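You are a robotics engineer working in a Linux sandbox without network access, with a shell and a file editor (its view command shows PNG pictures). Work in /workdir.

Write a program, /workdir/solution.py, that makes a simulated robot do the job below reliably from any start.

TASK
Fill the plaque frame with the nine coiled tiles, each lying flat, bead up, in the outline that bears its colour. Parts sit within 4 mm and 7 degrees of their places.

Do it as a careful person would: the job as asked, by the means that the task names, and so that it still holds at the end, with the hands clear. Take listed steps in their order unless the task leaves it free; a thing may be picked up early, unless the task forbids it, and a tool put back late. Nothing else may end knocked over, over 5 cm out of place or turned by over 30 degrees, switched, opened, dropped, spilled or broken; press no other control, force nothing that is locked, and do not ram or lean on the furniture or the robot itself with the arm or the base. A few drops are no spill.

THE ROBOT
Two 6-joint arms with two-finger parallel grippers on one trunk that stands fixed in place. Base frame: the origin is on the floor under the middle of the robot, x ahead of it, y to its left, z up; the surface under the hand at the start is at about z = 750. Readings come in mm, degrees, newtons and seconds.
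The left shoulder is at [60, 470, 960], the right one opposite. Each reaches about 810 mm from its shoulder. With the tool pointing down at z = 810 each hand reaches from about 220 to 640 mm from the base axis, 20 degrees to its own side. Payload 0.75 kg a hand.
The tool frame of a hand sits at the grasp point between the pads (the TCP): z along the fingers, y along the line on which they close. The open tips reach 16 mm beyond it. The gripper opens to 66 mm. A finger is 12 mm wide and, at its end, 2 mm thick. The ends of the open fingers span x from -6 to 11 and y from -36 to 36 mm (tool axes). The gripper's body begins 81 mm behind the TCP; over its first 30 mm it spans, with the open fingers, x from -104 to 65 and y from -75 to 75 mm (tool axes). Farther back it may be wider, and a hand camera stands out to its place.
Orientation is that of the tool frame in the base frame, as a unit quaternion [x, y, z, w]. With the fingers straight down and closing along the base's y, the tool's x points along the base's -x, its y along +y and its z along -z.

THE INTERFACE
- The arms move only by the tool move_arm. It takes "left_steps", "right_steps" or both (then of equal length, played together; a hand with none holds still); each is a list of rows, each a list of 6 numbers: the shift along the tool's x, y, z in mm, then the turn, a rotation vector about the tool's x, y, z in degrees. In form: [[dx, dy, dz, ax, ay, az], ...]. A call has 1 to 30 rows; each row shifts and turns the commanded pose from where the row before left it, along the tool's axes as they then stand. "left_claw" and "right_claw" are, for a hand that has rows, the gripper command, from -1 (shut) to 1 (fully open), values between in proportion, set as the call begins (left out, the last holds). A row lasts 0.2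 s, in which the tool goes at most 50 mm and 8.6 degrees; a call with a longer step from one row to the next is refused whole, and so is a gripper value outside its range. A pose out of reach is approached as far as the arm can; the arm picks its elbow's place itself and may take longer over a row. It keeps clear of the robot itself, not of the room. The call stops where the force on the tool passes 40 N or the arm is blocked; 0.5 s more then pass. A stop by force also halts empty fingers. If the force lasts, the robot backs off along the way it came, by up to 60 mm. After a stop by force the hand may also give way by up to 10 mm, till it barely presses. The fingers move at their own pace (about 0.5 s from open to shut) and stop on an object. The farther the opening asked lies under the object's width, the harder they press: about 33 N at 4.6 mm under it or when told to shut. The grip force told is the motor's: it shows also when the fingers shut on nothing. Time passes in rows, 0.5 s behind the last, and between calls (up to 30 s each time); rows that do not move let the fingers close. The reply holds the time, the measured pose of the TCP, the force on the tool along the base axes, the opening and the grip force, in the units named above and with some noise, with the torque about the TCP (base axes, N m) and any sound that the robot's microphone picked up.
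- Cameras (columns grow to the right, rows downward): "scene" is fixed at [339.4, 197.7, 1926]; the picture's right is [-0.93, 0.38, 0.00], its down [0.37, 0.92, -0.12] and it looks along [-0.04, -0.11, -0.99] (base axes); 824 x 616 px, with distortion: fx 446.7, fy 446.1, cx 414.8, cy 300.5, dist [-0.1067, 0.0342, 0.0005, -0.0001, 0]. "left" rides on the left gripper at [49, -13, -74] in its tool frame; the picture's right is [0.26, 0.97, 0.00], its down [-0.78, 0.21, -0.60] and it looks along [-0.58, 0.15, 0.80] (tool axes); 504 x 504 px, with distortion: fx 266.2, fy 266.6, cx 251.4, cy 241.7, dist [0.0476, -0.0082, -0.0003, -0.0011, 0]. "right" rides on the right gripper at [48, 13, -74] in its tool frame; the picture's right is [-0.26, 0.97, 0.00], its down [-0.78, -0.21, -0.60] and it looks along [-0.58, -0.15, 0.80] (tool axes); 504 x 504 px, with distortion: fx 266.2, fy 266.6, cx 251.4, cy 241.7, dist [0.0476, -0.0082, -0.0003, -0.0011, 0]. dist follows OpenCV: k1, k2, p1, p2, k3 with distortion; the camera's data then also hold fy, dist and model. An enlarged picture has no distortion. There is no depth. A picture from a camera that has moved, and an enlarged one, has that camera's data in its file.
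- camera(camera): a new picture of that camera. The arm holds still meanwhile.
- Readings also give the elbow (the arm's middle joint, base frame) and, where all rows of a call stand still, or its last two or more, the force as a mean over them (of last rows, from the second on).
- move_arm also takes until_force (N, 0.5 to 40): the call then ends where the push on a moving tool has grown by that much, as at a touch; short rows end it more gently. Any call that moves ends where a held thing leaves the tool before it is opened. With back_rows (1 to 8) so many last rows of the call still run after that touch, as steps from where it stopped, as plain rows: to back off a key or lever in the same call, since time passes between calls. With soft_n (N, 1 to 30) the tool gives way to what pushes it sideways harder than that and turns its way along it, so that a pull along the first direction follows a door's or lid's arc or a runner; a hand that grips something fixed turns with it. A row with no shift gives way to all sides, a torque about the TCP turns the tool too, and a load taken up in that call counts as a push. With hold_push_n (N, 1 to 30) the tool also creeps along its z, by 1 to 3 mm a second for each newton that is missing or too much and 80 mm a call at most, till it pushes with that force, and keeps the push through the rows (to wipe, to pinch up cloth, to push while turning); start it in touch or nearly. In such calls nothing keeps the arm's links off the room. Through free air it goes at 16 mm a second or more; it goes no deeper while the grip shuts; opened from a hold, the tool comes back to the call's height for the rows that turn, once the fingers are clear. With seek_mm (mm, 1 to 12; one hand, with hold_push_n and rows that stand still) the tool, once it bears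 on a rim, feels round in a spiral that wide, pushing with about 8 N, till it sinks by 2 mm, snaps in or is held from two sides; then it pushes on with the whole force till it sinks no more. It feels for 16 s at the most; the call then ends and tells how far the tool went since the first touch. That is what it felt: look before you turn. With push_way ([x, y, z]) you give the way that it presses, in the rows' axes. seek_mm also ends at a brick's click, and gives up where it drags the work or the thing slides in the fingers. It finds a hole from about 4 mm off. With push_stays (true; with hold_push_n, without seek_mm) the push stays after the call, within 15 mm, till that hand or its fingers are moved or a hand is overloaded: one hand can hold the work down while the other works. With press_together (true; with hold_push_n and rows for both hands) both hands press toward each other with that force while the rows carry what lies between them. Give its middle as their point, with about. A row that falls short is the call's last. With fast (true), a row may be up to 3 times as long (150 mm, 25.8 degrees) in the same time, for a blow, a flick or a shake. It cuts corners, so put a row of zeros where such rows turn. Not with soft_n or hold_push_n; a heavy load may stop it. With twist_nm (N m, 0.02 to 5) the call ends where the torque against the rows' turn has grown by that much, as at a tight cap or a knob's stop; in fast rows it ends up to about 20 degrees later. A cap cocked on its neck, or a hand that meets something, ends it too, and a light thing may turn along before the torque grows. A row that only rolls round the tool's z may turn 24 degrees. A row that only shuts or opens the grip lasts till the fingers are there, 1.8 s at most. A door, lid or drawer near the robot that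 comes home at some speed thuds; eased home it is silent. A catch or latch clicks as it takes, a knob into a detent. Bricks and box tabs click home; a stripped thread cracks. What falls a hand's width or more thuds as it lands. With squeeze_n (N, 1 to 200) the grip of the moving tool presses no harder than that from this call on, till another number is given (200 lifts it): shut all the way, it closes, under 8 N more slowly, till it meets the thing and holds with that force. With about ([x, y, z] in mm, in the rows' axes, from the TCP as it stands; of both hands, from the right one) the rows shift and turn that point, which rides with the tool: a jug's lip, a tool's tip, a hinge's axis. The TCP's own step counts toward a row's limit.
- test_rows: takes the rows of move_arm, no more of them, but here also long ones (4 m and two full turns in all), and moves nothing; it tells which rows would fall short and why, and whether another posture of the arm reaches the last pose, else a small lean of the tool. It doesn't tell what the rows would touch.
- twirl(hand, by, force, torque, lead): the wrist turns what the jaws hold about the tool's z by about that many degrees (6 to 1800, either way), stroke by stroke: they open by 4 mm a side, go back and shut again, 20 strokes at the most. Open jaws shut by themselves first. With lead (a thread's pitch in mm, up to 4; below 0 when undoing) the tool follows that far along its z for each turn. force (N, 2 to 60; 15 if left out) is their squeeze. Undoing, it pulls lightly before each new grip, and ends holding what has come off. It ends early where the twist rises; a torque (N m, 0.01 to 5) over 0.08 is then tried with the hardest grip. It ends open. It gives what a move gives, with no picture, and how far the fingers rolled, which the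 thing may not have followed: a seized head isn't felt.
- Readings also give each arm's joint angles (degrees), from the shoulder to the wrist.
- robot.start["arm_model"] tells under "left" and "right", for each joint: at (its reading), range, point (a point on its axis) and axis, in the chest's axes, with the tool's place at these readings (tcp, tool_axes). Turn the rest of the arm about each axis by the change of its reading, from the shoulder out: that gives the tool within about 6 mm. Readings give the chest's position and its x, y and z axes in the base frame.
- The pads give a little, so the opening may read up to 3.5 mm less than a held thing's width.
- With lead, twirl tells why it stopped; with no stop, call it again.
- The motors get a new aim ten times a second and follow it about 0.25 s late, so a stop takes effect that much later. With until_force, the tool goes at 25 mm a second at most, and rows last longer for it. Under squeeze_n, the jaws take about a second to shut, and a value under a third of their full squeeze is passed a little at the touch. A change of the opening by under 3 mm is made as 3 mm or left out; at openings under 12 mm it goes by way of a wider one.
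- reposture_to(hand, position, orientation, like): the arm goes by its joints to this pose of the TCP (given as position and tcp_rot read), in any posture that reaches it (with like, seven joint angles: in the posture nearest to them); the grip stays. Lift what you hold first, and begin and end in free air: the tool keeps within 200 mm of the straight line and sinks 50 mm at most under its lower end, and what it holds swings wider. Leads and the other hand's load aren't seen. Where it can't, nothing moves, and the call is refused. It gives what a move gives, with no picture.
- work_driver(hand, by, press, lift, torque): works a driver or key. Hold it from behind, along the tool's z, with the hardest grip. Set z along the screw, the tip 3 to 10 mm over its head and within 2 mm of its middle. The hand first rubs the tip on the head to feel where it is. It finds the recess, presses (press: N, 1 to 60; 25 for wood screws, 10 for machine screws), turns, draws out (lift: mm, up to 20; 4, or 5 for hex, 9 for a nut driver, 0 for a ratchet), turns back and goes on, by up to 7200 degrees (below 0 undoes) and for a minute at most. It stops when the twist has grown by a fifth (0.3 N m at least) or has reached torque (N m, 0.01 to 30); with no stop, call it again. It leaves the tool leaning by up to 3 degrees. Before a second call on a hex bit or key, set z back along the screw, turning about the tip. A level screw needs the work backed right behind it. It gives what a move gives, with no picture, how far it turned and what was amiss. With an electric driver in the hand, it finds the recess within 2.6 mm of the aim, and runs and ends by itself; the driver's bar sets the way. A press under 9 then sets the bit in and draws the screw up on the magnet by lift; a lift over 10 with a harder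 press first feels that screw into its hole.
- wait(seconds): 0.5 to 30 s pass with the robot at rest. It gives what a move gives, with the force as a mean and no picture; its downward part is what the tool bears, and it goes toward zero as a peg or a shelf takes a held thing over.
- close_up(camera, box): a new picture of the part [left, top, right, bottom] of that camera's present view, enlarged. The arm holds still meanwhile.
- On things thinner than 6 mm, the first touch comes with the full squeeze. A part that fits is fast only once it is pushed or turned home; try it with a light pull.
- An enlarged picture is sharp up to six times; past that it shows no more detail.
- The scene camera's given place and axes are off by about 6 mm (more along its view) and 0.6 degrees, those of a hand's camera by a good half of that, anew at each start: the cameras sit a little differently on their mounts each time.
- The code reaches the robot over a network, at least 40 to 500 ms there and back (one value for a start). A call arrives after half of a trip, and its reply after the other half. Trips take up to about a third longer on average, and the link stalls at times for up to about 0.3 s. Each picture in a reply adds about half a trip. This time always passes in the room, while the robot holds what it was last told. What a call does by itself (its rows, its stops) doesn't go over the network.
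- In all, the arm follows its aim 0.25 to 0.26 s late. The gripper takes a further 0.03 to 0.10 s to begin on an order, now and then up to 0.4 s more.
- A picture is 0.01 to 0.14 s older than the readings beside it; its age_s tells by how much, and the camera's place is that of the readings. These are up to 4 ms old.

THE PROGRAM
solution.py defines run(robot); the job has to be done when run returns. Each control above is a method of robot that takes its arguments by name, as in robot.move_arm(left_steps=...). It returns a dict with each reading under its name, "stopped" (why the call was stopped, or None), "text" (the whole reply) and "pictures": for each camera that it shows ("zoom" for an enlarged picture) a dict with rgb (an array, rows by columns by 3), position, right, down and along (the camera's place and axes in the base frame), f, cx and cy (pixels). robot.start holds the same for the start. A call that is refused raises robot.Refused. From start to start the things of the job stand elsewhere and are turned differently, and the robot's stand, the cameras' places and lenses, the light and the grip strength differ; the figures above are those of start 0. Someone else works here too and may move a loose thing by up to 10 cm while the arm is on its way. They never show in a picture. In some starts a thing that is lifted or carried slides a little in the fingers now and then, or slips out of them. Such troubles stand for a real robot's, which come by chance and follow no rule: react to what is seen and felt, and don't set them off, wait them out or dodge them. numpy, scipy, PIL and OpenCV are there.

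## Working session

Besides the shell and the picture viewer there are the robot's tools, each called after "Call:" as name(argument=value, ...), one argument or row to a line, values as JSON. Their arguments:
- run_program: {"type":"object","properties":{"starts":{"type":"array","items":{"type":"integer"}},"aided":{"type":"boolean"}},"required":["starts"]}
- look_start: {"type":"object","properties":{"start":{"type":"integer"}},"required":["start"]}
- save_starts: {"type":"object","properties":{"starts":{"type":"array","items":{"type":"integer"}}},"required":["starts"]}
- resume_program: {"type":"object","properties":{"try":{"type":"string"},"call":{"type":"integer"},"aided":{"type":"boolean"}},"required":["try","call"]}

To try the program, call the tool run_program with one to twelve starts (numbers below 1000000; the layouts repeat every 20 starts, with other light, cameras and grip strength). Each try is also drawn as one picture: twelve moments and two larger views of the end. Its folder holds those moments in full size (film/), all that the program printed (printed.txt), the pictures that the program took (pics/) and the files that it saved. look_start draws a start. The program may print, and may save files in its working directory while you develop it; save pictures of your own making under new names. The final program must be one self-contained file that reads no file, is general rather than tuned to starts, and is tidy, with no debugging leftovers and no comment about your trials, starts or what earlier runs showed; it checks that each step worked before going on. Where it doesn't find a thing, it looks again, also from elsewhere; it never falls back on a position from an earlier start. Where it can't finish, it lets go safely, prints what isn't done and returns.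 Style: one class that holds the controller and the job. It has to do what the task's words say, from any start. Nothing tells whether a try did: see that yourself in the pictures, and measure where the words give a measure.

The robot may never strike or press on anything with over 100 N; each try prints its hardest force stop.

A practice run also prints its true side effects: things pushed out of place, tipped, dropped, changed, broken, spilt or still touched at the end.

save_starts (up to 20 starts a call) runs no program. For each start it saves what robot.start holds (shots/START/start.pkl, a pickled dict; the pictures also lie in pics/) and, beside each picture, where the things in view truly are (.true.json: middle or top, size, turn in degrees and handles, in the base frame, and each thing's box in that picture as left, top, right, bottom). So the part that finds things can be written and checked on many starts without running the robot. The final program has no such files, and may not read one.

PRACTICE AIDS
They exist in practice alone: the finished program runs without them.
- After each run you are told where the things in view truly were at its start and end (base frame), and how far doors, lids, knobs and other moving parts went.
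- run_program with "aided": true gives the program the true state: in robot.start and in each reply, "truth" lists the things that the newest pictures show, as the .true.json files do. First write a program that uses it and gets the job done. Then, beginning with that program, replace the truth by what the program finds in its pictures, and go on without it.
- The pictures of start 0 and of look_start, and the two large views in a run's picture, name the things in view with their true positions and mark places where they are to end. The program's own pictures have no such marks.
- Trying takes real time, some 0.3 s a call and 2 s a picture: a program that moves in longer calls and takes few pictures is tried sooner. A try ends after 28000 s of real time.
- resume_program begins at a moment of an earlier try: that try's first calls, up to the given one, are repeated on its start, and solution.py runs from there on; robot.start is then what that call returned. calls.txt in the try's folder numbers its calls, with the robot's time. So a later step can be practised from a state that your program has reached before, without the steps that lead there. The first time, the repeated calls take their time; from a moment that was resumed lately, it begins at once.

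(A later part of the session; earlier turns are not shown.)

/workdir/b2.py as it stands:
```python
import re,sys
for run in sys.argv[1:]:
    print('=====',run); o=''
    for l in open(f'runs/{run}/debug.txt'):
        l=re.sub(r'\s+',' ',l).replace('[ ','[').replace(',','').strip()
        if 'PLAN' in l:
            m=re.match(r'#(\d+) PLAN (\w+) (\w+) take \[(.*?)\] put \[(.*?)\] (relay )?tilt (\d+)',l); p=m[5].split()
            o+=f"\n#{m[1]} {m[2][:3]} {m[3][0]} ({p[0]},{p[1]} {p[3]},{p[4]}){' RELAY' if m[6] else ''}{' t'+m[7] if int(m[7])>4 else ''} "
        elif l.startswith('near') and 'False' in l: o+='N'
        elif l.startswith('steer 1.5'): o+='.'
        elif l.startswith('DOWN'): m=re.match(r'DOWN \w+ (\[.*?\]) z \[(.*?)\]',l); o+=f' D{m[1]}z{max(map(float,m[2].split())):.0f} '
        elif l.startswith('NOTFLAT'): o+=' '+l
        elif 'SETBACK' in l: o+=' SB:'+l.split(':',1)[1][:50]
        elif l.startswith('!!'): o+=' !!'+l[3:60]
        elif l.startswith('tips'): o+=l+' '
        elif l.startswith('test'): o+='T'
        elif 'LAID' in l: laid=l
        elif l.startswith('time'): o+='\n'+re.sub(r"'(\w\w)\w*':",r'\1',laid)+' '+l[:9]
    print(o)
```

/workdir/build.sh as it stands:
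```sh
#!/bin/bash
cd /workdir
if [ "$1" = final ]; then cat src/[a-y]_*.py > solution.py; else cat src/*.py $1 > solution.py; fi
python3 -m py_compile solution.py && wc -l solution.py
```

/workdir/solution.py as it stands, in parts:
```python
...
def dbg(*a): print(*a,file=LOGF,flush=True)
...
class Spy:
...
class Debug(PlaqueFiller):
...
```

```bash
cd /workdir && python3 b2.py 030_start1 030_start6 030_start14 | cut -c1-220; cat chk.py
```

```text
===== 030_start1
tips [-2.95 1.38 0. ] 0.79 tips [2.95 -0.29 -2.67] 0.61 
#31 gre l (397,19 -8,0) NN.. D[-0.7 1.9 -0.2]z0 
#72 bei l (489,140 0,0) N. D[1.8 -1.6 0.3]z2  !!REDO beige
#102 bei l (489,141 0,0)  SB: forced !!ASIDE left [400. 280. 758. 0. 0. 40.]
#129 bei l (489,141 0,0) N. D[2.4 -1.2 0.1]z2 
#161 pin l (488,17 -17,-14) N. D[-1.2 -1. 0.1]z1 
#191 bro l (397,140 5,-6) .. D[2.4 2.1 -0.4]z3 
#227 blu r (356,-81 1,-8) RELAY N
#256 blu l (437,141 0,-15) N. D[2.8 1.6 2.1]z4 
#305 pur r (358,-80 0,0) RELAY 
#330 pur l (486,80 -13,-8) . D[0.6 0. 0.2]z2  !!REDO purple
#359 pur l (485,83 -8,-1)  SB: forced !!ASIDE left [400. 256. 758. 0. 0. 20.]
#388 pur l (483,80 -1,-8) .. D[0.6 -0.5 0.4]z3 
#426 whi r (440,12 22,-4) NN. D[-2.3 -1.6 0.3]z1 
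#459 yel r (366,-104 0,0) RELAY 
#484 yel l (391,73 17,-14) .. D[-1.3 1.5 0.3]z2 
#521 yel l (392,77 0,0) . D[0.1 0.8 0.6]z2 
#551 red l (444,82 0,0) ... D[-0.6 -0.3 -0.4]z3  !!REDO red
#594 red l (442,79 0,0)  SB: forced !!ASIDE left [400. 320. 758. 0. 0. -40.]
#624 red l (441,78 4,-7) . D[0.9 2.1 0.3]z6  NOTFLAT 12.5 1.6
#659 pur l (486,79 -8,0) t12 . D[1.4 -2. -0.5]z1 
#687 bei l (491,137 -7,-4) NN. D[0.2 0.8 -0.8]z2 
#723 LAID {gr [1.0 -1.1 -0.0] pi [1.2 1.1 0.1] br [-0.8 -1.3 0.2] bl [-0.8 -2.2 -0.2] wh [1.1 -2.0 -0.1] ye [0.3 -1.2 0.1] re [0.8 -0.5 0.9] pu [1.9 1.1 -0.0] be [-0.5 1.1 0.1]} known 9 time 1462
===== 030_start6
tips [-0.2 0.6 -2.67] 0.74 tips [-1.38 -0.98 1.67] 0.52 tips [-1.38 -0.98 1.67] 0.54 tips [-1.38 -1.18 2. ] 0.62 
#49 bei l (434,228 0,0) NN. D[2.2 -2.5 0. ]z1 
#83 pin l (441,102 5,-7) . D[-0.1 -1.5 -0.4]z1  NOTFLAT 2.6 4.1 SB: the pink tile does not lie flat
#121 pin l (448,102 -8,-1) . D[-2.4 -3.2 0. ]z0  !!REDO pink
#148 pin l (449,101 -8,-1)  SB: forced !!ASIDE left [312. 320. 758. 0. 0. -80.]
#177 pin l (449,101 -8,-1) t9 . D[-1.5 -1.8 -0.1]z1 
#212 gre l (355,95 5,-7) t11 . D[-1.1 1.4 -0.1]z1 
#241 bro l (348,221 0,0) t14 . D[2.7 1.1 -0.2]z0 
#269 pur r (320,-10 0,0) RELAY N
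#297 pur l (439,162 7,-5) . D[1.5 -1.5 0.3]z1 
#335 blu r (356,-14 -7,-13) RELAY t5 TT
#370 blu l (391,223 0,0) N. D[1.8 -0.8 -0. ]z1  !!REDO blue
#424 blu l (391,223 0,0)  SB: forced !!ASIDE left [320. 0. 758. 0. 0. -100.]
#455 blu l (393,226 0,0) t13 . D[2. -1.1 1.2]z2 
#484 yel r (358,-16 0,0) RELAY 
#508 yel l (349,155 7,-5) . D[0.2 1. 0.4]z2 
#546 whi r (358,-16 0,0) RELAY N
#573 whi l (398,100 7,-5) . D[0.7 0.5 -0.2]z1 
#602 red l (397,165 0,0) . D[1.1 -0.5 -0.4]z0  !!REDO red
#630 red l (397,165 0,0)  SB: forced !!ASIDE left [320. 0. 758. 0. 0. -100.]
#662 red l (396,162 6,-6) . D[0.2 -0.5 -0.5]z2 
#690 LAID {be [-0.0 0.7 -0.1] pi [0.8 1.0 0.2] gr [0.7 -0.9 0.3] br [-1.0 -1.1 -0.1] pu [0.5 0.9 -0.5] bl [-0.8 -0.0 0.1] ye [-0.8 -1.3 0.1] wh [0.9 0.3 0.1] re [-0.2 -0.8 -0.6]} known 9 time 1271
===== 030_start14
tips [-2.26 1.18 -9. ] 0.78 tips [2.75 -2.26 6.67] 0.43 tips [-1.66 2.06 -8. ] 0.49 tips [-1.58 2.26 -8. ] 0.59 
#45 gre l (288,66 0,0) NN. D[-1.4 1.3 0. ]z1 
#79 bei l (363,196 -1,-8) . D[2.9 -1.7 0.2]z0  !!REDO beige
#107 bei l (369,199 0,0)  SB: forced !!ASIDE left [304. 352. 758. 0. 0. 20.]
#134 bei l (369,199 0,0) N. D[1.7 -2.5 0.3]z1 
#165 pin l (379,73 0,0) . D[-0.1 -1.6 0.3]z0 
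#193 bro l (284,193 0,0) .. D[0.3 1. 0.4]z3 
#229 blu r (267,-34 5,6) RELAY N
#256 blu l (322,192 3,-7) N. D[1.8 -0.1 0.7]z0 
#286 pur r (290,-59 7,4) RELAY 
#309 pur l (373,133 7,-5) N. D[0.7 -1. 0.6]z2  !!REDO purple
#340 pur l (373,133 7,-5)  SB: forced !!ASIDE left [304. 328. 758. 0. 0. 140.]
#368 pur l (375,139 0,0) . D[-0.7 -2. 0.7]z1 
#395 yel r (274,-63 0,0) RELAY 
#418 yel l (283,125 -3,7) . D[1.8 0.2 0.5]z2 
#447 whi r (328,68 6,-14) N. D[-1. 2.2 0.9]z2 
#477 red l (329,132 0,0) N. D[-0.3 -0.3 0.4]z0  !!REDO red
#503 red l (329,132 0,0)  SB: forced !!ASIDE left [304. 328. 758. 0. 0. 0.]
#532 red l (330,131 0,0) ... D[0.9 -0.1 0.3]z0 
#578 LAID {gr [0.7 -1.2 0.2] be [-1.1 0.7 -0.0] pi [1.1 0.8 0.2] br [-0.8 -1.3 0.1] bl [-1.1 -0.9 -0.1] pu [1.1 1.0 0.2] ye [-0.7 -1.3 -0.0] wh [1.0 -0.3 0.1] re [0.5 -0.2 0.2]} known 9 time 1289
"""paste: plaque x y yaw then nine x y z yaw, one try a line"""
from lib import *
import sys
for l in sys.stdin:
    v=list(map(float,l.split())); P=flat_pose(v[1],v[2],0,v[3]); e=[]
    for c,(x,y,z,yaw) in zip(TRUTH,np.reshape(v[4:],(9,4))):
        t=TILES[c]; h=apply(P,(*(t.home+(t.corners.max(0)+t.corners.min(0))/2),0)); e.append((np.hypot(x-h[0],y-h[1]),abs(yaw-v[3]),z))
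    e=np.array(e); print(int(v[0]),'worst %.1f mm (%s) %.0f deg, z %.0f..%.0f'%(e[:,0].max(),TRUTH[e[:,0].argmax()],e[:,1].max(),e[:,2].min(),e[:,2].max()))
```

```bash
cd /workdir && rm -rf src_v6 && cp -r src src_v6 && ./build.sh final && awk 'length>120' solution.py | wc -l; grep -n "dbg\|pickle\|open(\|truth\|import \|print(" solution.py; python3 -m pyflakes solution.py 2>&1 | head; python3 - <<'E'
import ast,re
s=open('/workdir/solution.py').read(); t=ast.parse(s)
names=[n.name for n in ast.walk(t) if isinstance(n,(ast.FunctionDef,ast.ClassDef))]
names+=[e.id for n in t.body if isinstance(n,ast.Assign) for tg in n.targets for e in ast.walk(tg) if isinstance(e,ast.Name)]
print('unused:',[n for n in set(names) if len(re.findall(r'\b'+n+r'\b',s))<2])
print([n.name for n in t.body if isinstance(n,ast.ClassDef)])
E
md5sum solution.py; sed -n '/^    def advance/,/^    def unfinished/p' solution.py
```

```text
1581 solution.py
0
5:from collections import namedtuple
6:from contextlib import suppress
7:from functools import lru_cache
8:from types import SimpleNamespace
10:import cv2
11:import numpy as np
12:from numpy.linalg import inv as inverse
13:from scipy.optimize import minimize
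14:from scipy.spatial import ConvexHull
15:from scipy.spatial.transform import Rotation
946:                print(f"Setback: {trouble}.")
951:            print("The plaque was not found.")
953:        print(f"Not in place: {', '.join(left_over)}." if left_over else "All nine tiles lie in their outlines.")
1394:                print(f"The {colour} tile does not lie flat.")
python3.13: No module named pyflakes
unused: ['__init__']
['Setback', 'Surprise', 'PlaqueFiller']
ae705dd48b782c07f59068621c40b476  solution.py
    def advance(self):
        """Takes stock and does what is to be done next; tells whether there was anything."""
        for arm in self.arms:
            if arm.held:
                raise Setback(f"the {arm.name} hand still holds the {arm.held[0]} tile")
            if not arm.is_calibrated:
                self.calibrate(arm)
        self.check()
        wanted = self.wanted()
        if len(self.places) < len(TILES) and self.searches and set(wanted) <= {MIDDLE}:
            self.needs_survey = True
            self.scout(*self.searches.pop(0))
        elif wanted:
            self.tries[wanted[0]] += 1
            self.needs_audit = True
            self.bring(wanted[0])
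        elif self.needs_audit and self.audits < MOST_AUDITS:
            self.audits += 1
            self.audit()
        else:
            return False
        return True

    def unfinished(self):
```

Call:
run_program(
  starts=[48,49,50,51,52,53],
)

```text
start 48: the program ran to its end; ended at 646 s after 379 calls; force stops 0; side effects: none; picture: runs/031_start48/film.png
truly, at the start (base frame, mm): plaque frame middle [383.0, 128.0, 758.0], turned -90.0 degrees; coiled tile middle [462.0, 545.0, 770.0], turned 11.0 degrees; coiled tile middle [383.0, -227.0, 770.0], turned -84.0 degrees; coiled tile middle [457.0, 312.0, 770.0], turned 63.0 degrees; coiled tile middle [421.0, -80.0, 770.0], turned 96.0 degrees; coiled tile middle [358.0, 589.0, 770.0], turned 29.0 degrees; coiled tile middle [470.0, -175.0, 770.0], turned -153.0 degrees; coiled tile middle [321.0, 303.0, 770.0], turned 40.0 degrees; coiled tile middle [283.0, -58.0, 770.0], turned 167.0 degrees; coiled tile middle [447.0, 464.0, 770.0], turned -161.0 degrees; black ribbon middle [517.0, 151.0, 751.0], its own corners [[497.0, 361.0, 751.0], [497.0, -52.0, 751.0], [567.0, -127.0, 751.0], [538.0, 452.0, 751.0]], 100% lying open; tile board middle [375.0, -158.0, 754.0], turned -90.0 degrees; bare cardboard frame middle [580.0, 125.0, 752.0], turned -95.0 degrees; bare cardboard frame middle [585.0, -5.0, 752.0], turned -82.0 degrees; loaded glue stick middle [675.0, 249.0, 883.0], slid to 0.0 (shut -28.0, open 72.0); fully wound handle middle [585.0, -255.0, 754.0], turned -22.0 degrees
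truly, at the end (base frame, mm): plaque frame middle [383.0, 128.0, 758.0], turned -90.0 degrees; coiled tile middle [341.0, 188.0, 770.0], turned -90.0 degrees; coiled tile middle [340.0, 130.0, 771.0], turned -88.0 degrees; coiled tile middle [340.0, 69.0, 771.0], turned -90.0 degrees; coiled tile middle [383.0, 188.0, 771.0], turned -89.0 degrees; coiled tile middle [384.0, 129.0, 771.0], turned -91.0 degrees; coiled tile middle [384.0, 69.0, 771.0], turned -90.0 degrees; coiled tile middle [427.0, 186.0, 770.0], turned -90.0 degrees; coiled tile middle [427.0, 127.0, 770.0], turned -89.0 degrees; coiled tile middle [426.0, 70.0, 770.0], turned -90.0 degrees; lining cloth middle [-79.0, -959.0, 766.0], its own corners [[-239.0, -1079.0, 766.0], [60.0, -1092.0, 767.0], [76.0, -848.0, 766.0], [-222.0, -836.0, 766.0]], 100% lying open
truly, parts that move: loaded glue stick slides from -28 (shut) to 72 (open) mm: 0 at the start, 0 to 0 on the way, 0 at the end; glue gun trigger turns from 0 (shut) to 20 (open) degrees: -0 at the start, -0 to -0 on the way, -0 at the end; wire stand turns from 105 (shut) to 0 (open) degrees: 0 at the start, 0 to 0 on the way, 0 at the end
All nine tiles lie in their outlines.

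start 49: the program ran to its end; ended at 780 s after 450 calls; force stops 1, the hardest at 40 N; side effects: none; picture: runs/031_start49/film.png
truly, at the start (base frame, mm): plaque frame middle [458.0, 203.0, 758.0], turned -93.0 degrees; coiled tile middle [529.0, 648.0, 770.0], turned 52.0 degrees; coiled tile middle [384.0, -164.0, 770.0], turned -52.0 degrees; coiled tile middle [506.0, 399.0, 770.0], turned 34.0 degrees; coiled tile middle [559.0, -16.0, 770.0], turned 24.0 degrees; coiled tile middle [379.0, 571.0, 770.0], turned 102.0 degrees; coiled tile middle [568.0, -177.0, 769.0], turned -121.0 degrees; coiled tile middle [394.0, 451.0, 770.0], turned -162.0 degrees; coiled tile middle [432.0, 5.0, 770.0], turned -96.0 degrees; coiled tile middle [531.0, 500.0, 770.0], turned 100.0 degrees; tile board middle [463.0, -130.0, 754.0], turned -91.0 degrees; black ribbon middle [617.0, 201.0, 751.0], its own corners [[597.0, 411.0, 751.0], [597.0, -2.0, 751.0], [667.0, -77.0, 751.0], [638.0, 502.0, 751.0]], 100% lying open; tile board middle [479.0, 500.0, 754.0], turned -84.0 degrees; bare cardboard frame middle [680.0, 175.0, 752.0], turned -95.0 degrees; cardboard base panel middle [685.0, 350.0, 752.0], turned -87.0 degrees; loaded glue stick middle [775.0, 299.0, 883.0], slid to 0.0 (shut -28.0, open 72.0)
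truly, at the end (base frame, mm): plaque frame middle [460.0, 204.0, 758.0], turned -94.0 degrees; coiled tile middle [423.0, 266.0, 770.0], turned -94.0 degrees; coiled tile middle [417.0, 206.0, 770.0], turned -95.0 degrees; coiled tile middle [412.0, 147.0, 770.0], turned -94.0 degrees; coiled tile middle [462.0, 263.0, 771.0], turned -94.0 degrees; coiled tile middle [459.0, 201.0, 770.0], turned -94.0 degrees; coiled tile middle [454.0, 144.0, 771.0], turned -94.0 degrees; coiled tile middle [507.0, 258.0, 771.0], turned -94.0 degrees; coiled tile middle [504.0, 198.0, 771.0], turned -94.0 degrees; coiled tile middle [498.0, 142.0, 770.0], turned -94.0 degrees; lining cloth middle [22.0, -909.0, 766.0], its own corners [[-139.0, -1029.0, 766.0], [160.0, -1042.0, 767.0], [176.0, -798.0, 766.0], [-122.0, -786.0, 766.0]], 100% lying open; sewing desk top drawer middle [75.0, -940.0, 645.0], slid to 0.0 (shut 0.0, open 340.0); bead jar middle [200.0, -1130.0, 813.0], turned -90.0 degrees
truly, parts that move: loaded glue stick slides from -28 (shut) to 72 (open) mm: 0 at the start, 0 to 0 on the way, 0 at the end; sewing desk top drawer slides from 0 (shut) to 340 (open) mm: 0 at the start, 0 to 0 on the way, 0 at the end; glue gun trigger turns from 0 (shut) to 20 (open) degrees: -0 at the start, -0 to -0 on the way, -0 at the end
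Setback: the left arm was stopped (stopped in row 1 (left hand): the force on the tool passed its limit at 40 N (the readings are from after the stop); the commanded pose is now the measured one).
All nine tiles lie in their outlines.

start 50: the program ran to its end; ended at 603 s after 365 calls; force stops 0; side effects: none; picture: runs/031_start50/film.png
truly, at the start (base frame, mm): plaque frame middle [335.0, 190.0, 758.0], turned -90.0 degrees; coiled tile middle [256.0, 554.0, 770.0], turned -48.0 degrees; coiled tile middle [251.0, -210.0, 770.0], turned -48.0 degrees; coiled tile middle [376.0, 362.0, 770.0], turned 66.0 degrees; coiled tile middle [432.0, 27.0, 768.0], turned -62.0 degrees; coiled tile middle [262.0, 642.0, 770.0], turned 2.0 degrees; coiled tile middle [417.0, -147.0, 770.0], turned -112.0 degrees; coiled tile middle [246.0, 425.0, 770.0], turned 97.0 degrees; coiled tile middle [278.0, -33.0, 770.0], turned -110.0 degrees; coiled tile middle [406.0, 495.0, 770.0], turned -159.0 degrees; tile board middle [325.0, -108.0, 754.0], turned -90.0 degrees; black ribbon middle [467.0, 202.0, 751.0], its own corners [[447.0, 412.0, 751.0], [447.0, -2.0, 751.0], [517.0, -77.0, 751.0], [488.0, 502.0, 751.0]], 100% lying open; bare cardboard frame middle [530.0, 175.0, 752.0], turned -95.0 degrees; bare cardboard frame middle [535.0, 45.0, 752.0], turned -82.0 degrees; loaded glue stick middle [625.0, 299.0, 883.0], slid to 0.0 (shut -28.0, open 72.0); fully wound handle middle [535.0, -205.0, 754.0], turned -22.0 degrees
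truly, at the end (base frame, mm): plaque frame middle [331.0, 194.0, 758.0], turned -90.0 degrees; coiled tile middle [290.0, 253.0, 771.0], turned -90.0 degrees; coiled tile middle [288.0, 194.0, 770.0], turned -90.0 degrees; coiled tile middle [288.0, 134.0, 771.0], turned -90.0 degrees; coiled tile middle [331.0, 252.0, 771.0], turned -90.0 degrees; coiled tile middle [331.0, 194.0, 770.0], turned -90.0 degrees; coiled tile middle [331.0, 134.0, 771.0], turned -90.0 degrees; coiled tile middle [375.0, 251.0, 770.0], turned -90.0 degrees; coiled tile middle [375.0, 192.0, 771.0], turned -89.0 degrees; coiled tile middle [374.0, 135.0, 770.0], turned -90.0 degrees; lining cloth middle [-128.0, -909.0, 766.0], its own corners [[-288.0, -1029.0, 766.0], [10.0, -1042.0, 767.0], [27.0, -798.0, 766.0], [-272.0, -786.0, 766.0]], 100% lying open; sewing desk lid middle [346.0, -961.0, 759.0], turned to -0.0 degrees (shut 0.0, open 100.0); bead jar middle [50.0, -1130.0, 813.0], turned -90.0 degrees; tile board middle [312.0, 490.0, 754.0], turned -91.0 degrees
truly, parts that move: loaded glue stick slides from -28 (shut) to 72 (open) mm: 0 at the start, 0 to 0 on the way, 0 at the end; sewing desk lid turns from 0 (shut) to 100 (open) degrees: -0 at the start, -0 to -0 on the way, -0 at the end; glue gun trigger turns from 0 (shut) to 20 (open) degrees: -0 at the start, -0 to -0 on the way, -0 at the end; wire stand turns from 105 (shut) to 0 (open) degrees: 0 at the start, 0 to 0 on the way, 0 at the end
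All nine tiles lie in their outlines.

start 51: the program ran to its end; ended at 661 s after 406 calls; force stops 0; side effects: none; picture: runs/031_start51/film.png
truly, at the start (base frame, mm): plaque frame middle [345.0, 170.0, 758.0], turned -91.0 degrees; coiled tile middle [465.0, 647.0, 770.0], turned -67.0 degrees; coiled tile middle [270.0, -237.0, 770.0], turned 38.0 degrees; coiled tile middle [423.0, 382.0, 770.0], turned -102.0 degrees; coiled tile middle [411.0, -107.0, 770.0], turned 75.0 degrees; coiled tile middle [353.0, 601.0, 770.0], turned 8.0 degrees; coiled tile middle [412.0, -205.0, 770.0], turned -129.0 degrees; coiled tile middle [293.0, 457.0, 770.0], turned -121.0 degrees; coiled tile middle [293.0, -97.0, 770.0], turned -11.0 degrees; coiled tile middle [428.0, 480.0, 770.0], turned 92.0 degrees; tile board middle [364.0, -143.0, 754.0], turned -90.0 degrees; black ribbon middle [517.0, 201.0, 751.0], its own corners [[497.0, 411.0, 751.0], [497.0, -2.0, 751.0], [567.0, -77.0, 751.0], [538.0, 502.0, 751.0]], 100% lying open; bare cardboard frame middle [585.0, 45.0, 752.0], turned -82.0 degrees; bare cardboard frame middle [580.0, 175.0, 752.0], turned -95.0 degrees; fully wound handle middle [585.0, -205.0, 754.0], turned -22.0 degrees; twine rosette middle [665.0, 40.0, 753.0], turned -90.0 degrees
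truly, at the end (base frame, mm): plaque frame middle [344.0, 171.0, 758.0], turned -91.0 degrees; coiled tile middle [304.0, 231.0, 770.0], turned -91.0 degrees; coiled tile middle [300.0, 172.0, 770.0], turned -91.0 degrees; coiled tile middle [299.0, 112.0, 770.0], turned -91.0 degrees; coiled tile middle [345.0, 230.0, 771.0], turned -91.0 degrees; coiled tile middle [344.0, 170.0, 771.0], turned -91.0 degrees; coiled tile middle [342.0, 111.0, 771.0], turned -91.0 degrees; coiled tile middle [390.0, 227.0, 770.0], turned -91.0 degrees; coiled tile middle [388.0, 168.0, 771.0], turned -92.0 degrees; coiled tile middle [385.0, 111.0, 770.0], turned -91.0 degrees; lining cloth middle [-78.0, -909.0, 766.0], its own corners [[-239.0, -1029.0, 766.0], [60.0, -1042.0, 767.0], [76.0, -798.0, 766.0], [-222.0, -786.0, 766.0]], 100% lying open; bead jar middle [100.0, -1130.0, 813.0], turned -90.0 degrees; sewing desk lid middle [396.0, -961.0, 759.0], turned to -0.0 degrees (shut 0.0, open 100.0)
truly, parts that move: sewing desk lid turns from 0 (shut) to 100 (open) degrees: -0 at the start, -0 to -0 on the way, -0 at the end; loaded glue stick slides from -28 (shut) to 72 (open) mm: 0 at the start, 0 to 0 on the way, 0 at the end; glue gun trigger turns from 0 (shut) to 20 (open) degrees: -0 at the start, -0 to -0 on the way, -0 at the end; wire stand turns from 105 (shut) to 0 (open) degrees: 0 at the start, 0 to 0 on the way, 0 at the end
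All nine tiles lie in their outlines.

start 52: the program ran to its end; ended at 729 s after 461 calls; force stops 0; side effects: none; picture: runs/031_start52/film.png
truly, at the start (base frame, mm): plaque frame middle [368.0, 138.0, 758.0], turned -85.0 degrees; coiled tile middle [455.0, 570.0, 770.0], turned 53.0 degrees; coiled tile middle [265.0, -289.0, 768.0], turned 73.0 degrees; coiled tile middle [460.0, 310.0, 770.0], turned 37.0 degrees; coiled tile middle [457.0, -79.0, 770.0], turned 132.0 degrees; coiled tile middle [313.0, 520.0, 770.0], turned 170.0 degrees; coiled tile middle [423.0, -303.0, 770.0], turned -131.0 degrees; coiled tile middle [283.0, 390.0, 770.0], turned -147.0 degrees; coiled tile middle [359.0, -183.0, 770.0], turned -28.0 degrees; coiled tile middle [435.0, 406.0, 770.0], turned 15.0 degrees; loose twine end middle [573.0, -440.0, 752.0]; fully wound handle middle [585.0, -255.0, 754.0], turned -22.0 degrees; tile board middle [367.0, -156.0, 754.0], turned -89.0 degrees; black ribbon middle [517.0, 152.0, 751.0], its own corners [[497.0, 362.0, 751.0], [497.0, -52.0, 751.0], [567.0, -127.0, 751.0], [538.0, 452.0, 751.0]], 100% lying open; bare cardboard frame middle [585.0, -5.0, 752.0], turned -82.0 degrees; bare cardboard frame middle [580.0, 125.0, 752.0], turned -95.0 degrees
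truly, at the end (base frame, mm): plaque frame middle [372.0, 136.0, 758.0], turned -85.0 degrees; coiled tile middle [325.0, 191.0, 770.0], turned -85.0 degrees; coiled tile middle [329.0, 133.0, 770.0], turned -85.0 degrees; coiled tile middle [335.0, 73.0, 770.0], turned -85.0 degrees; coiled tile middle [365.0, 195.0, 771.0], turned -85.0 degrees; coiled tile middle [372.0, 135.0, 770.0], turned -85.0 degrees; coiled tile middle [377.0, 77.0, 770.0], turned -83.0 degrees; coiled tile middle [411.0, 197.0, 770.0], turned -85.0 degrees; coiled tile middle [416.0, 140.0, 770.0], turned -85.0 degrees; coiled tile middle [420.0, 81.0, 770.0], turned -84.0 degrees; lining cloth middle [-78.0, -959.0, 766.0], its own corners [[-238.0, -1079.0, 766.0], [60.0, -1092.0, 767.0], [77.0, -848.0, 766.0], [-222.0, -836.0, 766.0]], 100% lying open
truly, parts that move: loaded glue stick slides from -28 (shut) to 72 (open) mm: 0 at the start, 0 to 0 on the way, 0 at the end; glue gun trigger turns from 0 (shut) to 20 (open) degrees: -0 at the start, -0 to -0 on the way, -0 at the end; wire stand turns from 105 (shut) to 0 (open) degrees: 0 at the start, 0 to 0 on the way, 0 at the end
All nine tiles lie in their outlines.

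start 53: the program ran to its end; ended at 601 s after 369 calls; force stops 0; side effects: none; picture: runs/031_start53/film.png
truly, at the start (base frame, mm): plaque frame middle [312.0, 181.0, 758.0], turned -90.0 degrees; coiled tile middle [271.0, 637.0, 770.0], turned 11.0 degrees; coiled tile middle [239.0, -164.0, 770.0], turned 94.0 degrees; coiled tile middle [424.0, 361.0, 770.0], turned -58.0 degrees; coiled tile middle [376.0, 0.0, 770.0], turned -135.0 degrees; coiled tile middle [287.0, 543.0, 770.0], turned -103.0 degrees; coiled tile middle [366.0, -245.0, 770.0], turned 94.0 degrees; coiled tile middle [316.0, 392.0, 770.0], turned 3.0 degrees; coiled tile middle [266.0, 0.0, 770.0], turned -27.0 degrees; coiled tile middle [390.0, 508.0, 770.0], turned -90.0 degrees; tile board middle [307.0, -129.0, 754.0], turned -89.0 degrees; fully wound handle middle [535.0, -205.0, 754.0], turned -22.0 degrees; black ribbon middle [467.0, 202.0, 751.0], its own corners [[447.0, 412.0, 751.0], [447.0, -2.0, 751.0], [517.0, -77.0, 751.0], [488.0, 502.0, 751.0]], 100% lying open; bare cardboard frame middle [535.0, 45.0, 752.0], turned -82.0 degrees; bare cardboard frame middle [530.0, 175.0, 752.0], turned -95.0 degrees; loaded glue stick middle [625.0, 299.0, 883.0], slid to 0.0 (shut -28.0, open 72.0)
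truly, at the end (base frame, mm): plaque frame middle [314.0, 183.0, 758.0], turned -90.0 degrees; coiled tile middle [272.0, 243.0, 770.0], turned -90.0 degrees; coiled tile middle [270.0, 184.0, 771.0], turned -89.0 degrees; coiled tile middle [270.0, 124.0, 771.0], turned -89.0 degrees; coiled tile middle [314.0, 243.0, 770.0], turned -90.0 degrees; coiled tile middle [314.0, 184.0, 771.0], turned -89.0 degrees; coiled tile middle [314.0, 124.0, 771.0], turned -89.0 degrees; coiled tile middle [357.0, 241.0, 770.0], turned -90.0 degrees; coiled tile middle [358.0, 183.0, 770.0], turned -89.0 degrees; coiled tile middle [356.0, 125.0, 770.0], turned -90.0 degrees; lining cloth middle [-128.0, -909.0, 766.0], its own corners [[-288.0, -1029.0, 766.0], [10.0, -1042.0, 767.0], [27.0, -798.0, 766.0], [-272.0, -786.0, 766.0]], 100% lying open; sewing desk lid middle [346.0, -961.0, 759.0], turned to -0.0 degrees (shut 0.0, open 100.0)
truly, parts that move: loaded glue stick slides from -28 (shut) to 72 (open) mm: 0 at the start, 0 to 0 on the way, 0 at the end; sewing desk lid turns from 0 (shut) to 100 (open) degrees: -0 at the start, -0 to -0 on the way, -0 at the end; glue gun trigger turns from 0 (shut) to 20 (open) degrees: -0 at the start, -0 to -0 on the way, -0 at the end; wire stand turns from 105 (shut) to 0 (open) degrees: 0 at the start, 0 to 0 on the way, 0 at the end
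All nine tiles lie in their outlines.
```

```bash
cd /workdir && md5sum solution.py && python3 chk.py <<'E'
48 383 128 -90 341 188 770 -90 340 130 771 -88 340 69 771 -90 383 188 771 -89 384 129 771 -91 384 69 771 -90 427 186 770 -90 427 127 770 -89 426 70 770 -90
49 460 204 -94 423 266 770 -94 417 206 770 -95 412 147 770 -94 462 263 771 -94 459 201 770 -94 454 144 771 -94 507 258 771 -94 504 198 771 -94 498 142 770 -94
50 331 194 -90 290 253 771 -90 288 194 770 -90 288 134 771 -90 331 252 771 -90 331 194 770 -90 331 134 771 -90 375 251 770 -90 375 192 771 -89 374 135 770 -90
51 344 171 -91 304 231 770 -91 300 172 770 -91 299 112 770 -91 345 230 771 -91 344 170 771 -91 342 111 771 -91 390 227 770 -91 388 168 771 -92 385 111 770 -91
52 372 136 -85 325 191 770 -85 329 133 770 -85 335 73 770 -85 365 195 771 -85 372 135 770 -85 377 77 770 -83 411 197 770 -85 416 140 770 -85 420 81 770 -84
53 314 183 -90 272 243 770 -90 270 184 771 -89 270 124 771 -89 314 243 770 -90 314 184 771 -89 314 124 771 -89 357 241 770 -90 358 183 770 -89 356 125 770 -90
E
ls runs/031_start49 runs/031_start49/film; grep -n -i "stop\|force" runs/031_start49/calls.txt | head; grep -n reposture runs/031_start49/calls.txt
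```

```text
ae705dd48b782c07f59068621c40b476  solution.py
48 worst 2.3 mm (white) 2 deg, z 770..771
49 worst 2.7 mm (red) 1 deg, z 770..771
50 worst 2.2 mm (pink) 1 deg, z 770..771
51 worst 2.2 mm (beige) 1 deg, z 770..771
52 worst 2.2 mm (pink) 2 deg, z 770..771
53 worst 2.2 mm (brown) 1 deg, z 770..771
runs/031_start49:
calls.txt
film
film.png
pics
printed.txt
solution.py

runs/031_start49/film:
00_0s.png
01_38s.png
02_80s.png
03_116s.png
04_161s.png
05_227s.png
06_284s.png
07_369s.png
08_491s.png
09_598s.png
10_681s.png
11_780s.png
1:1 1.0 s reposture_to
11:11 16.6 s reposture_to
98:98 169.0 s reposture_to
```

View /workdir/runs/031_start49/film.png

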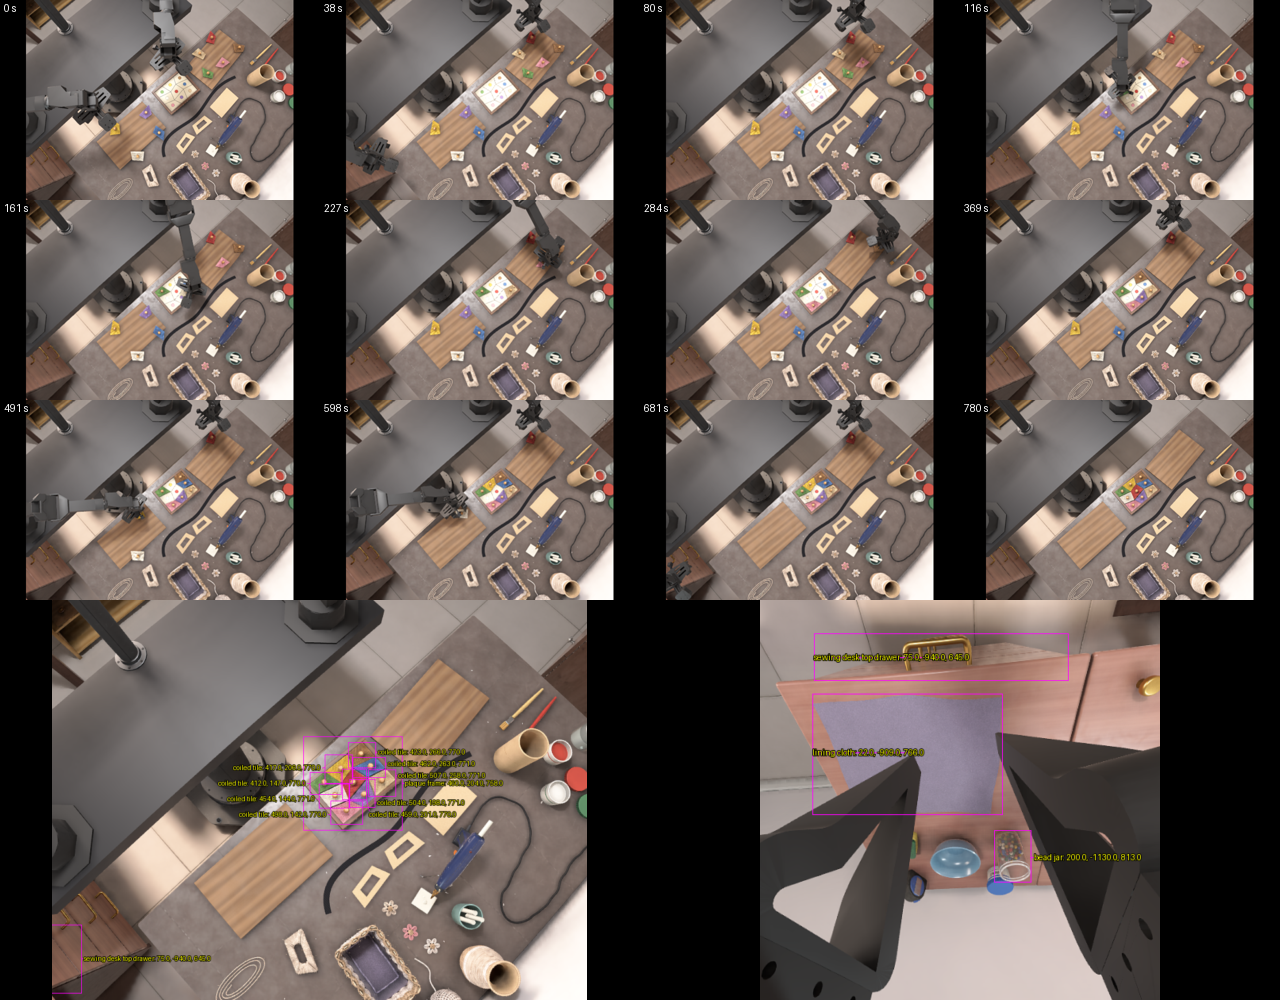

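```bash
cd /workdir && sed -n 66,104p runs/031_start49/calls.txt | cut -c1-160; ls runs/031_start49/pics | grep png | awk -F_ '$1+0>=60 && $1+0<=110' | tr '\n' ' '; ls runs/031_start49/pics | wc -l
```

```text
66 119.1 s move_arm
67 121.5 s move_arm
68 121.8 s camera
69 129.1 s move_arm
70 130.1 s move_arm
71 130.4 s close_up
72 131.5 s test_rows
73 136.7 s move_arm
74 137.1 s camera
75 138.7 s move_arm
76 139.7 s move_arm
77 140.2 s camera
78 141.8 s move_arm
79 142.8 s move_arm
80 144.3 s move_arm
81 146.7 s move_arm
82 150.2 s move_arm
83 150.5 s camera
84 152.4 s move_arm
85 153.4 s move_arm
86 153.7 s camera
87 155.5 s move_arm
88 156.5 s move_arm
89 158.1 s move_arm
90 158.4 s camera
91 160.0 s move_arm
92 161.1 s move_arm
93 162.1 s move_arm
94 163.2 s move_arm
95 164.7 s move_arm
96 165.6 s move_arm
97 168.0 s move_arm
98 169.0 s reposture_to
99 172.4 s move_arm
100 172.7 s close_up
101 173.9 s test_rows
102 179.0 s move_arm
103 179.3 s camera
104 181.0 s move_arm
062_left.png 066_left.png 072_left.png 076_left.png 080_left.png 085_left.png 090_zoom.png 094_left.png 097_left.png 104_left.png 108_left.png 242
```

```bash
cd /workdir && ls runs/031_start49/pics | grep png | awk -F_ '$1+0>=104 && $1+0<=135' | tr '\n' ' '; cat runs/031_start49/pics/11[0-4]_left.json | head -c 900; python3 - <<'E'
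import glob
from PIL import Image
fs=[f for f in sorted(glob.glob('/workdir/runs/031_start49/pics/*.png')) if 104<=int(f.split('/')[-1][:3])<=128][:6]
print(fs)
im=Image.new('RGB',(504*3,504*2))
for i,f in enumerate(fs):
    p=Image.open(f).convert('RGB'); p.thumbnail((504,504)); im.paste(p,(504*(i%3),504*(i//3)))
im.save('/workdir/v2.png')
E
```

```text
104_left.png 108_left.png 112_left.png 124_zoom.png 127_left.png 131_left.png {"position": [473.4, 289.5, 859.4], "right": [0.7449, 0.6671, 0.0102], "down": [0.5249, -0.5954, 0.6082], "along": [0.4117, -0.4478, -0.7937], "f": 266.2, "cx": 251.4, "cy": 241.7, "fy": 266.6, "dist": [0.0476, -0.0082, -0.0003, -0.0011, 0], "model": "radial", "age_s": 0.038}['/workdir/runs/031_start49/pics/104_left.png', '/workdir/runs/031_start49/pics/108_left.png', '/workdir/runs/031_start49/pics/112_left.png', '/workdir/runs/031_start49/pics/124_zoom.png', '/workdir/runs/031_start49/pics/127_left.png']
```

View /workdir/v2.png

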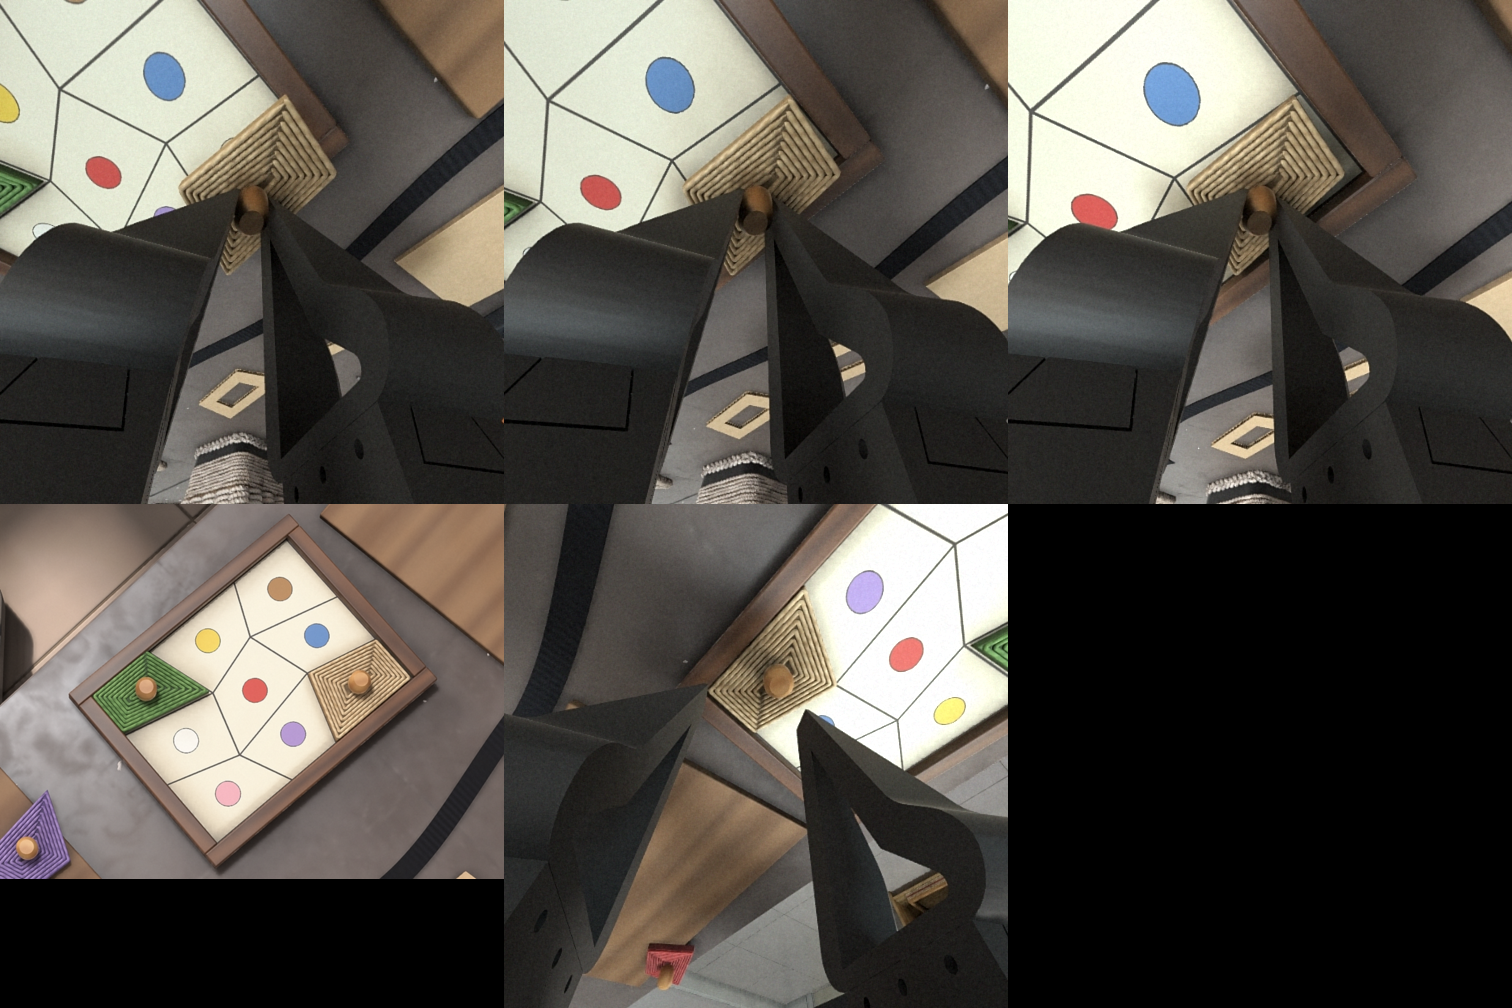

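```bash
cd /workdir && cp solution.py final_v6.py && cat > x_force.py <<'E'

class Quit(BaseException): pass
class Spy2(Spy):
    def __getattr__(s,k):
        f=Spy.__getattr__(s,k)
        def g(**kw):
            if s.n>=104: raise Quit()
            r=f(**kw)
            if k=='move_arm' and s.n>=84: dbg('   >>',s.n,len(kw['left_steps']),np.round(kw['left_steps'][0],1),kw.get('left_claw'),'pos',r['left_position'],'F',r['left_contact_force'],'M',r['left_moment'],'w',r['left_grip_width'],r['left_joint angles'],r['stopped'])
            return r
        return g
def run(robot):
    global SPY
    SPY=Spy2(robot); job=Debug(SPY)
    try: job.run()
    except Quit: pass
E
./build.sh x_force.py
```

```text
1681 solution.py
```

Call:
run_program(
  starts=[49],
  aided=true,
)

```text
start 49: the program ran to its end; ended at 180 s after 104 calls; force stops 0; side effects: wp pink is still touched; picture: runs/032_start49/film.png
truly, at the start (base frame, mm): plaque frame middle [458.0, 203.0, 758.0], turned -93.0 degrees; coiled tile middle [529.0, 648.0, 770.0], turned 52.0 degrees; coiled tile middle [384.0, -164.0, 770.0], turned -52.0 degrees; coiled tile middle [506.0, 399.0, 770.0], turned 34.0 degrees; coiled tile middle [559.0, -16.0, 770.0], turned 24.0 degrees; coiled tile middle [379.0, 571.0, 770.0], turned 102.0 degrees; coiled tile middle [568.0, -177.0, 769.0], turned -121.0 degrees; coiled tile middle [394.0, 451.0, 770.0], turned -162.0 degrees; coiled tile middle [432.0, 5.0, 770.0], turned -96.0 degrees; coiled tile middle [531.0, 500.0, 770.0], turned 100.0 degrees; tile board middle [463.0, -130.0, 754.0], turned -91.0 degrees; black ribbon middle [617.0, 201.0, 751.0], its own corners [[597.0, 411.0, 751.0], [597.0, -2.0, 751.0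], [667.0, -77.0, 751.0], [638.0, 502.0, 751.0]], 100% lying open; tile board middle [479.0, 500.0, 754.0], turned -84.0 degrees; bare cardboard frame middle [680.0, 175.0, 752.0], turned -95.0 degrees; cardboard base panel middle [685.0, 350.0, 752.0], turned -87.0 degrees; loaded glue stick middle [775.0, 299.0, 883.0], slid to 0.0 (shut -28.0, open 72.0)
truly, at the end (base frame, mm): plaque frame middle [458.0, 203.0, 758.0], turned -93.0 degrees; coiled tile middle [529.0, 648.0, 770.0], turned 52.0 degrees; coiled tile middle [384.0, -164.0, 770.0], turned -52.0 degrees; coiled tile middle [412.0, 146.0, 771.0], turned -94.0 degrees; coiled tile middle [559.0, -16.0, 770.0], turned 24.0 degrees; coiled tile middle [379.0, 571.0, 770.0], turned 102.0 degrees; coiled tile middle [568.0, -177.0, 769.0], turned -121.0 degrees; coiled tile middle [506.0, 258.0, 771.0], turned -93.0 degrees; coiled tile middle [432.0, 5.0, 770.0], turned -96.0 degrees; coiled tile middle [532.0, 500.0, 842.0], turned 100.0 degrees; tile board middle [479.0, 500.0, 754.0], turned -84.0 degrees; bare cardboard vase middle [715.0, 570.0, 825.0], turned -90.0 degrees; cardboard base panel middle [685.0, 350.0, 752.0], turned -87.0 degrees; flat glue brush middle [645.0, 720.0, 755.0], turned -92.0 degrees; flat paint brush middle [700.0, 730.0, 755.0], turned -86.0 degrees; loaded glue stick middle [775.0, 299.0, 883.0], slid to 0.0 (shut -28.0, open 72.0)
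truly, parts that move: loaded glue stick slides from -28 (shut) to 72 (open) mm: 0 at the start, 0 to 0 on the way, 0 at the end; sewing desk top drawer slides from 0 (shut) to 340 (open) mm: 0 at the start, 0 to 0 on the way, 0 at the end; glue gun trigger turns from 0 (shut) to 20 (open) degrees: -0 at the start, -0 to -0 on the way, -0 at the end
```

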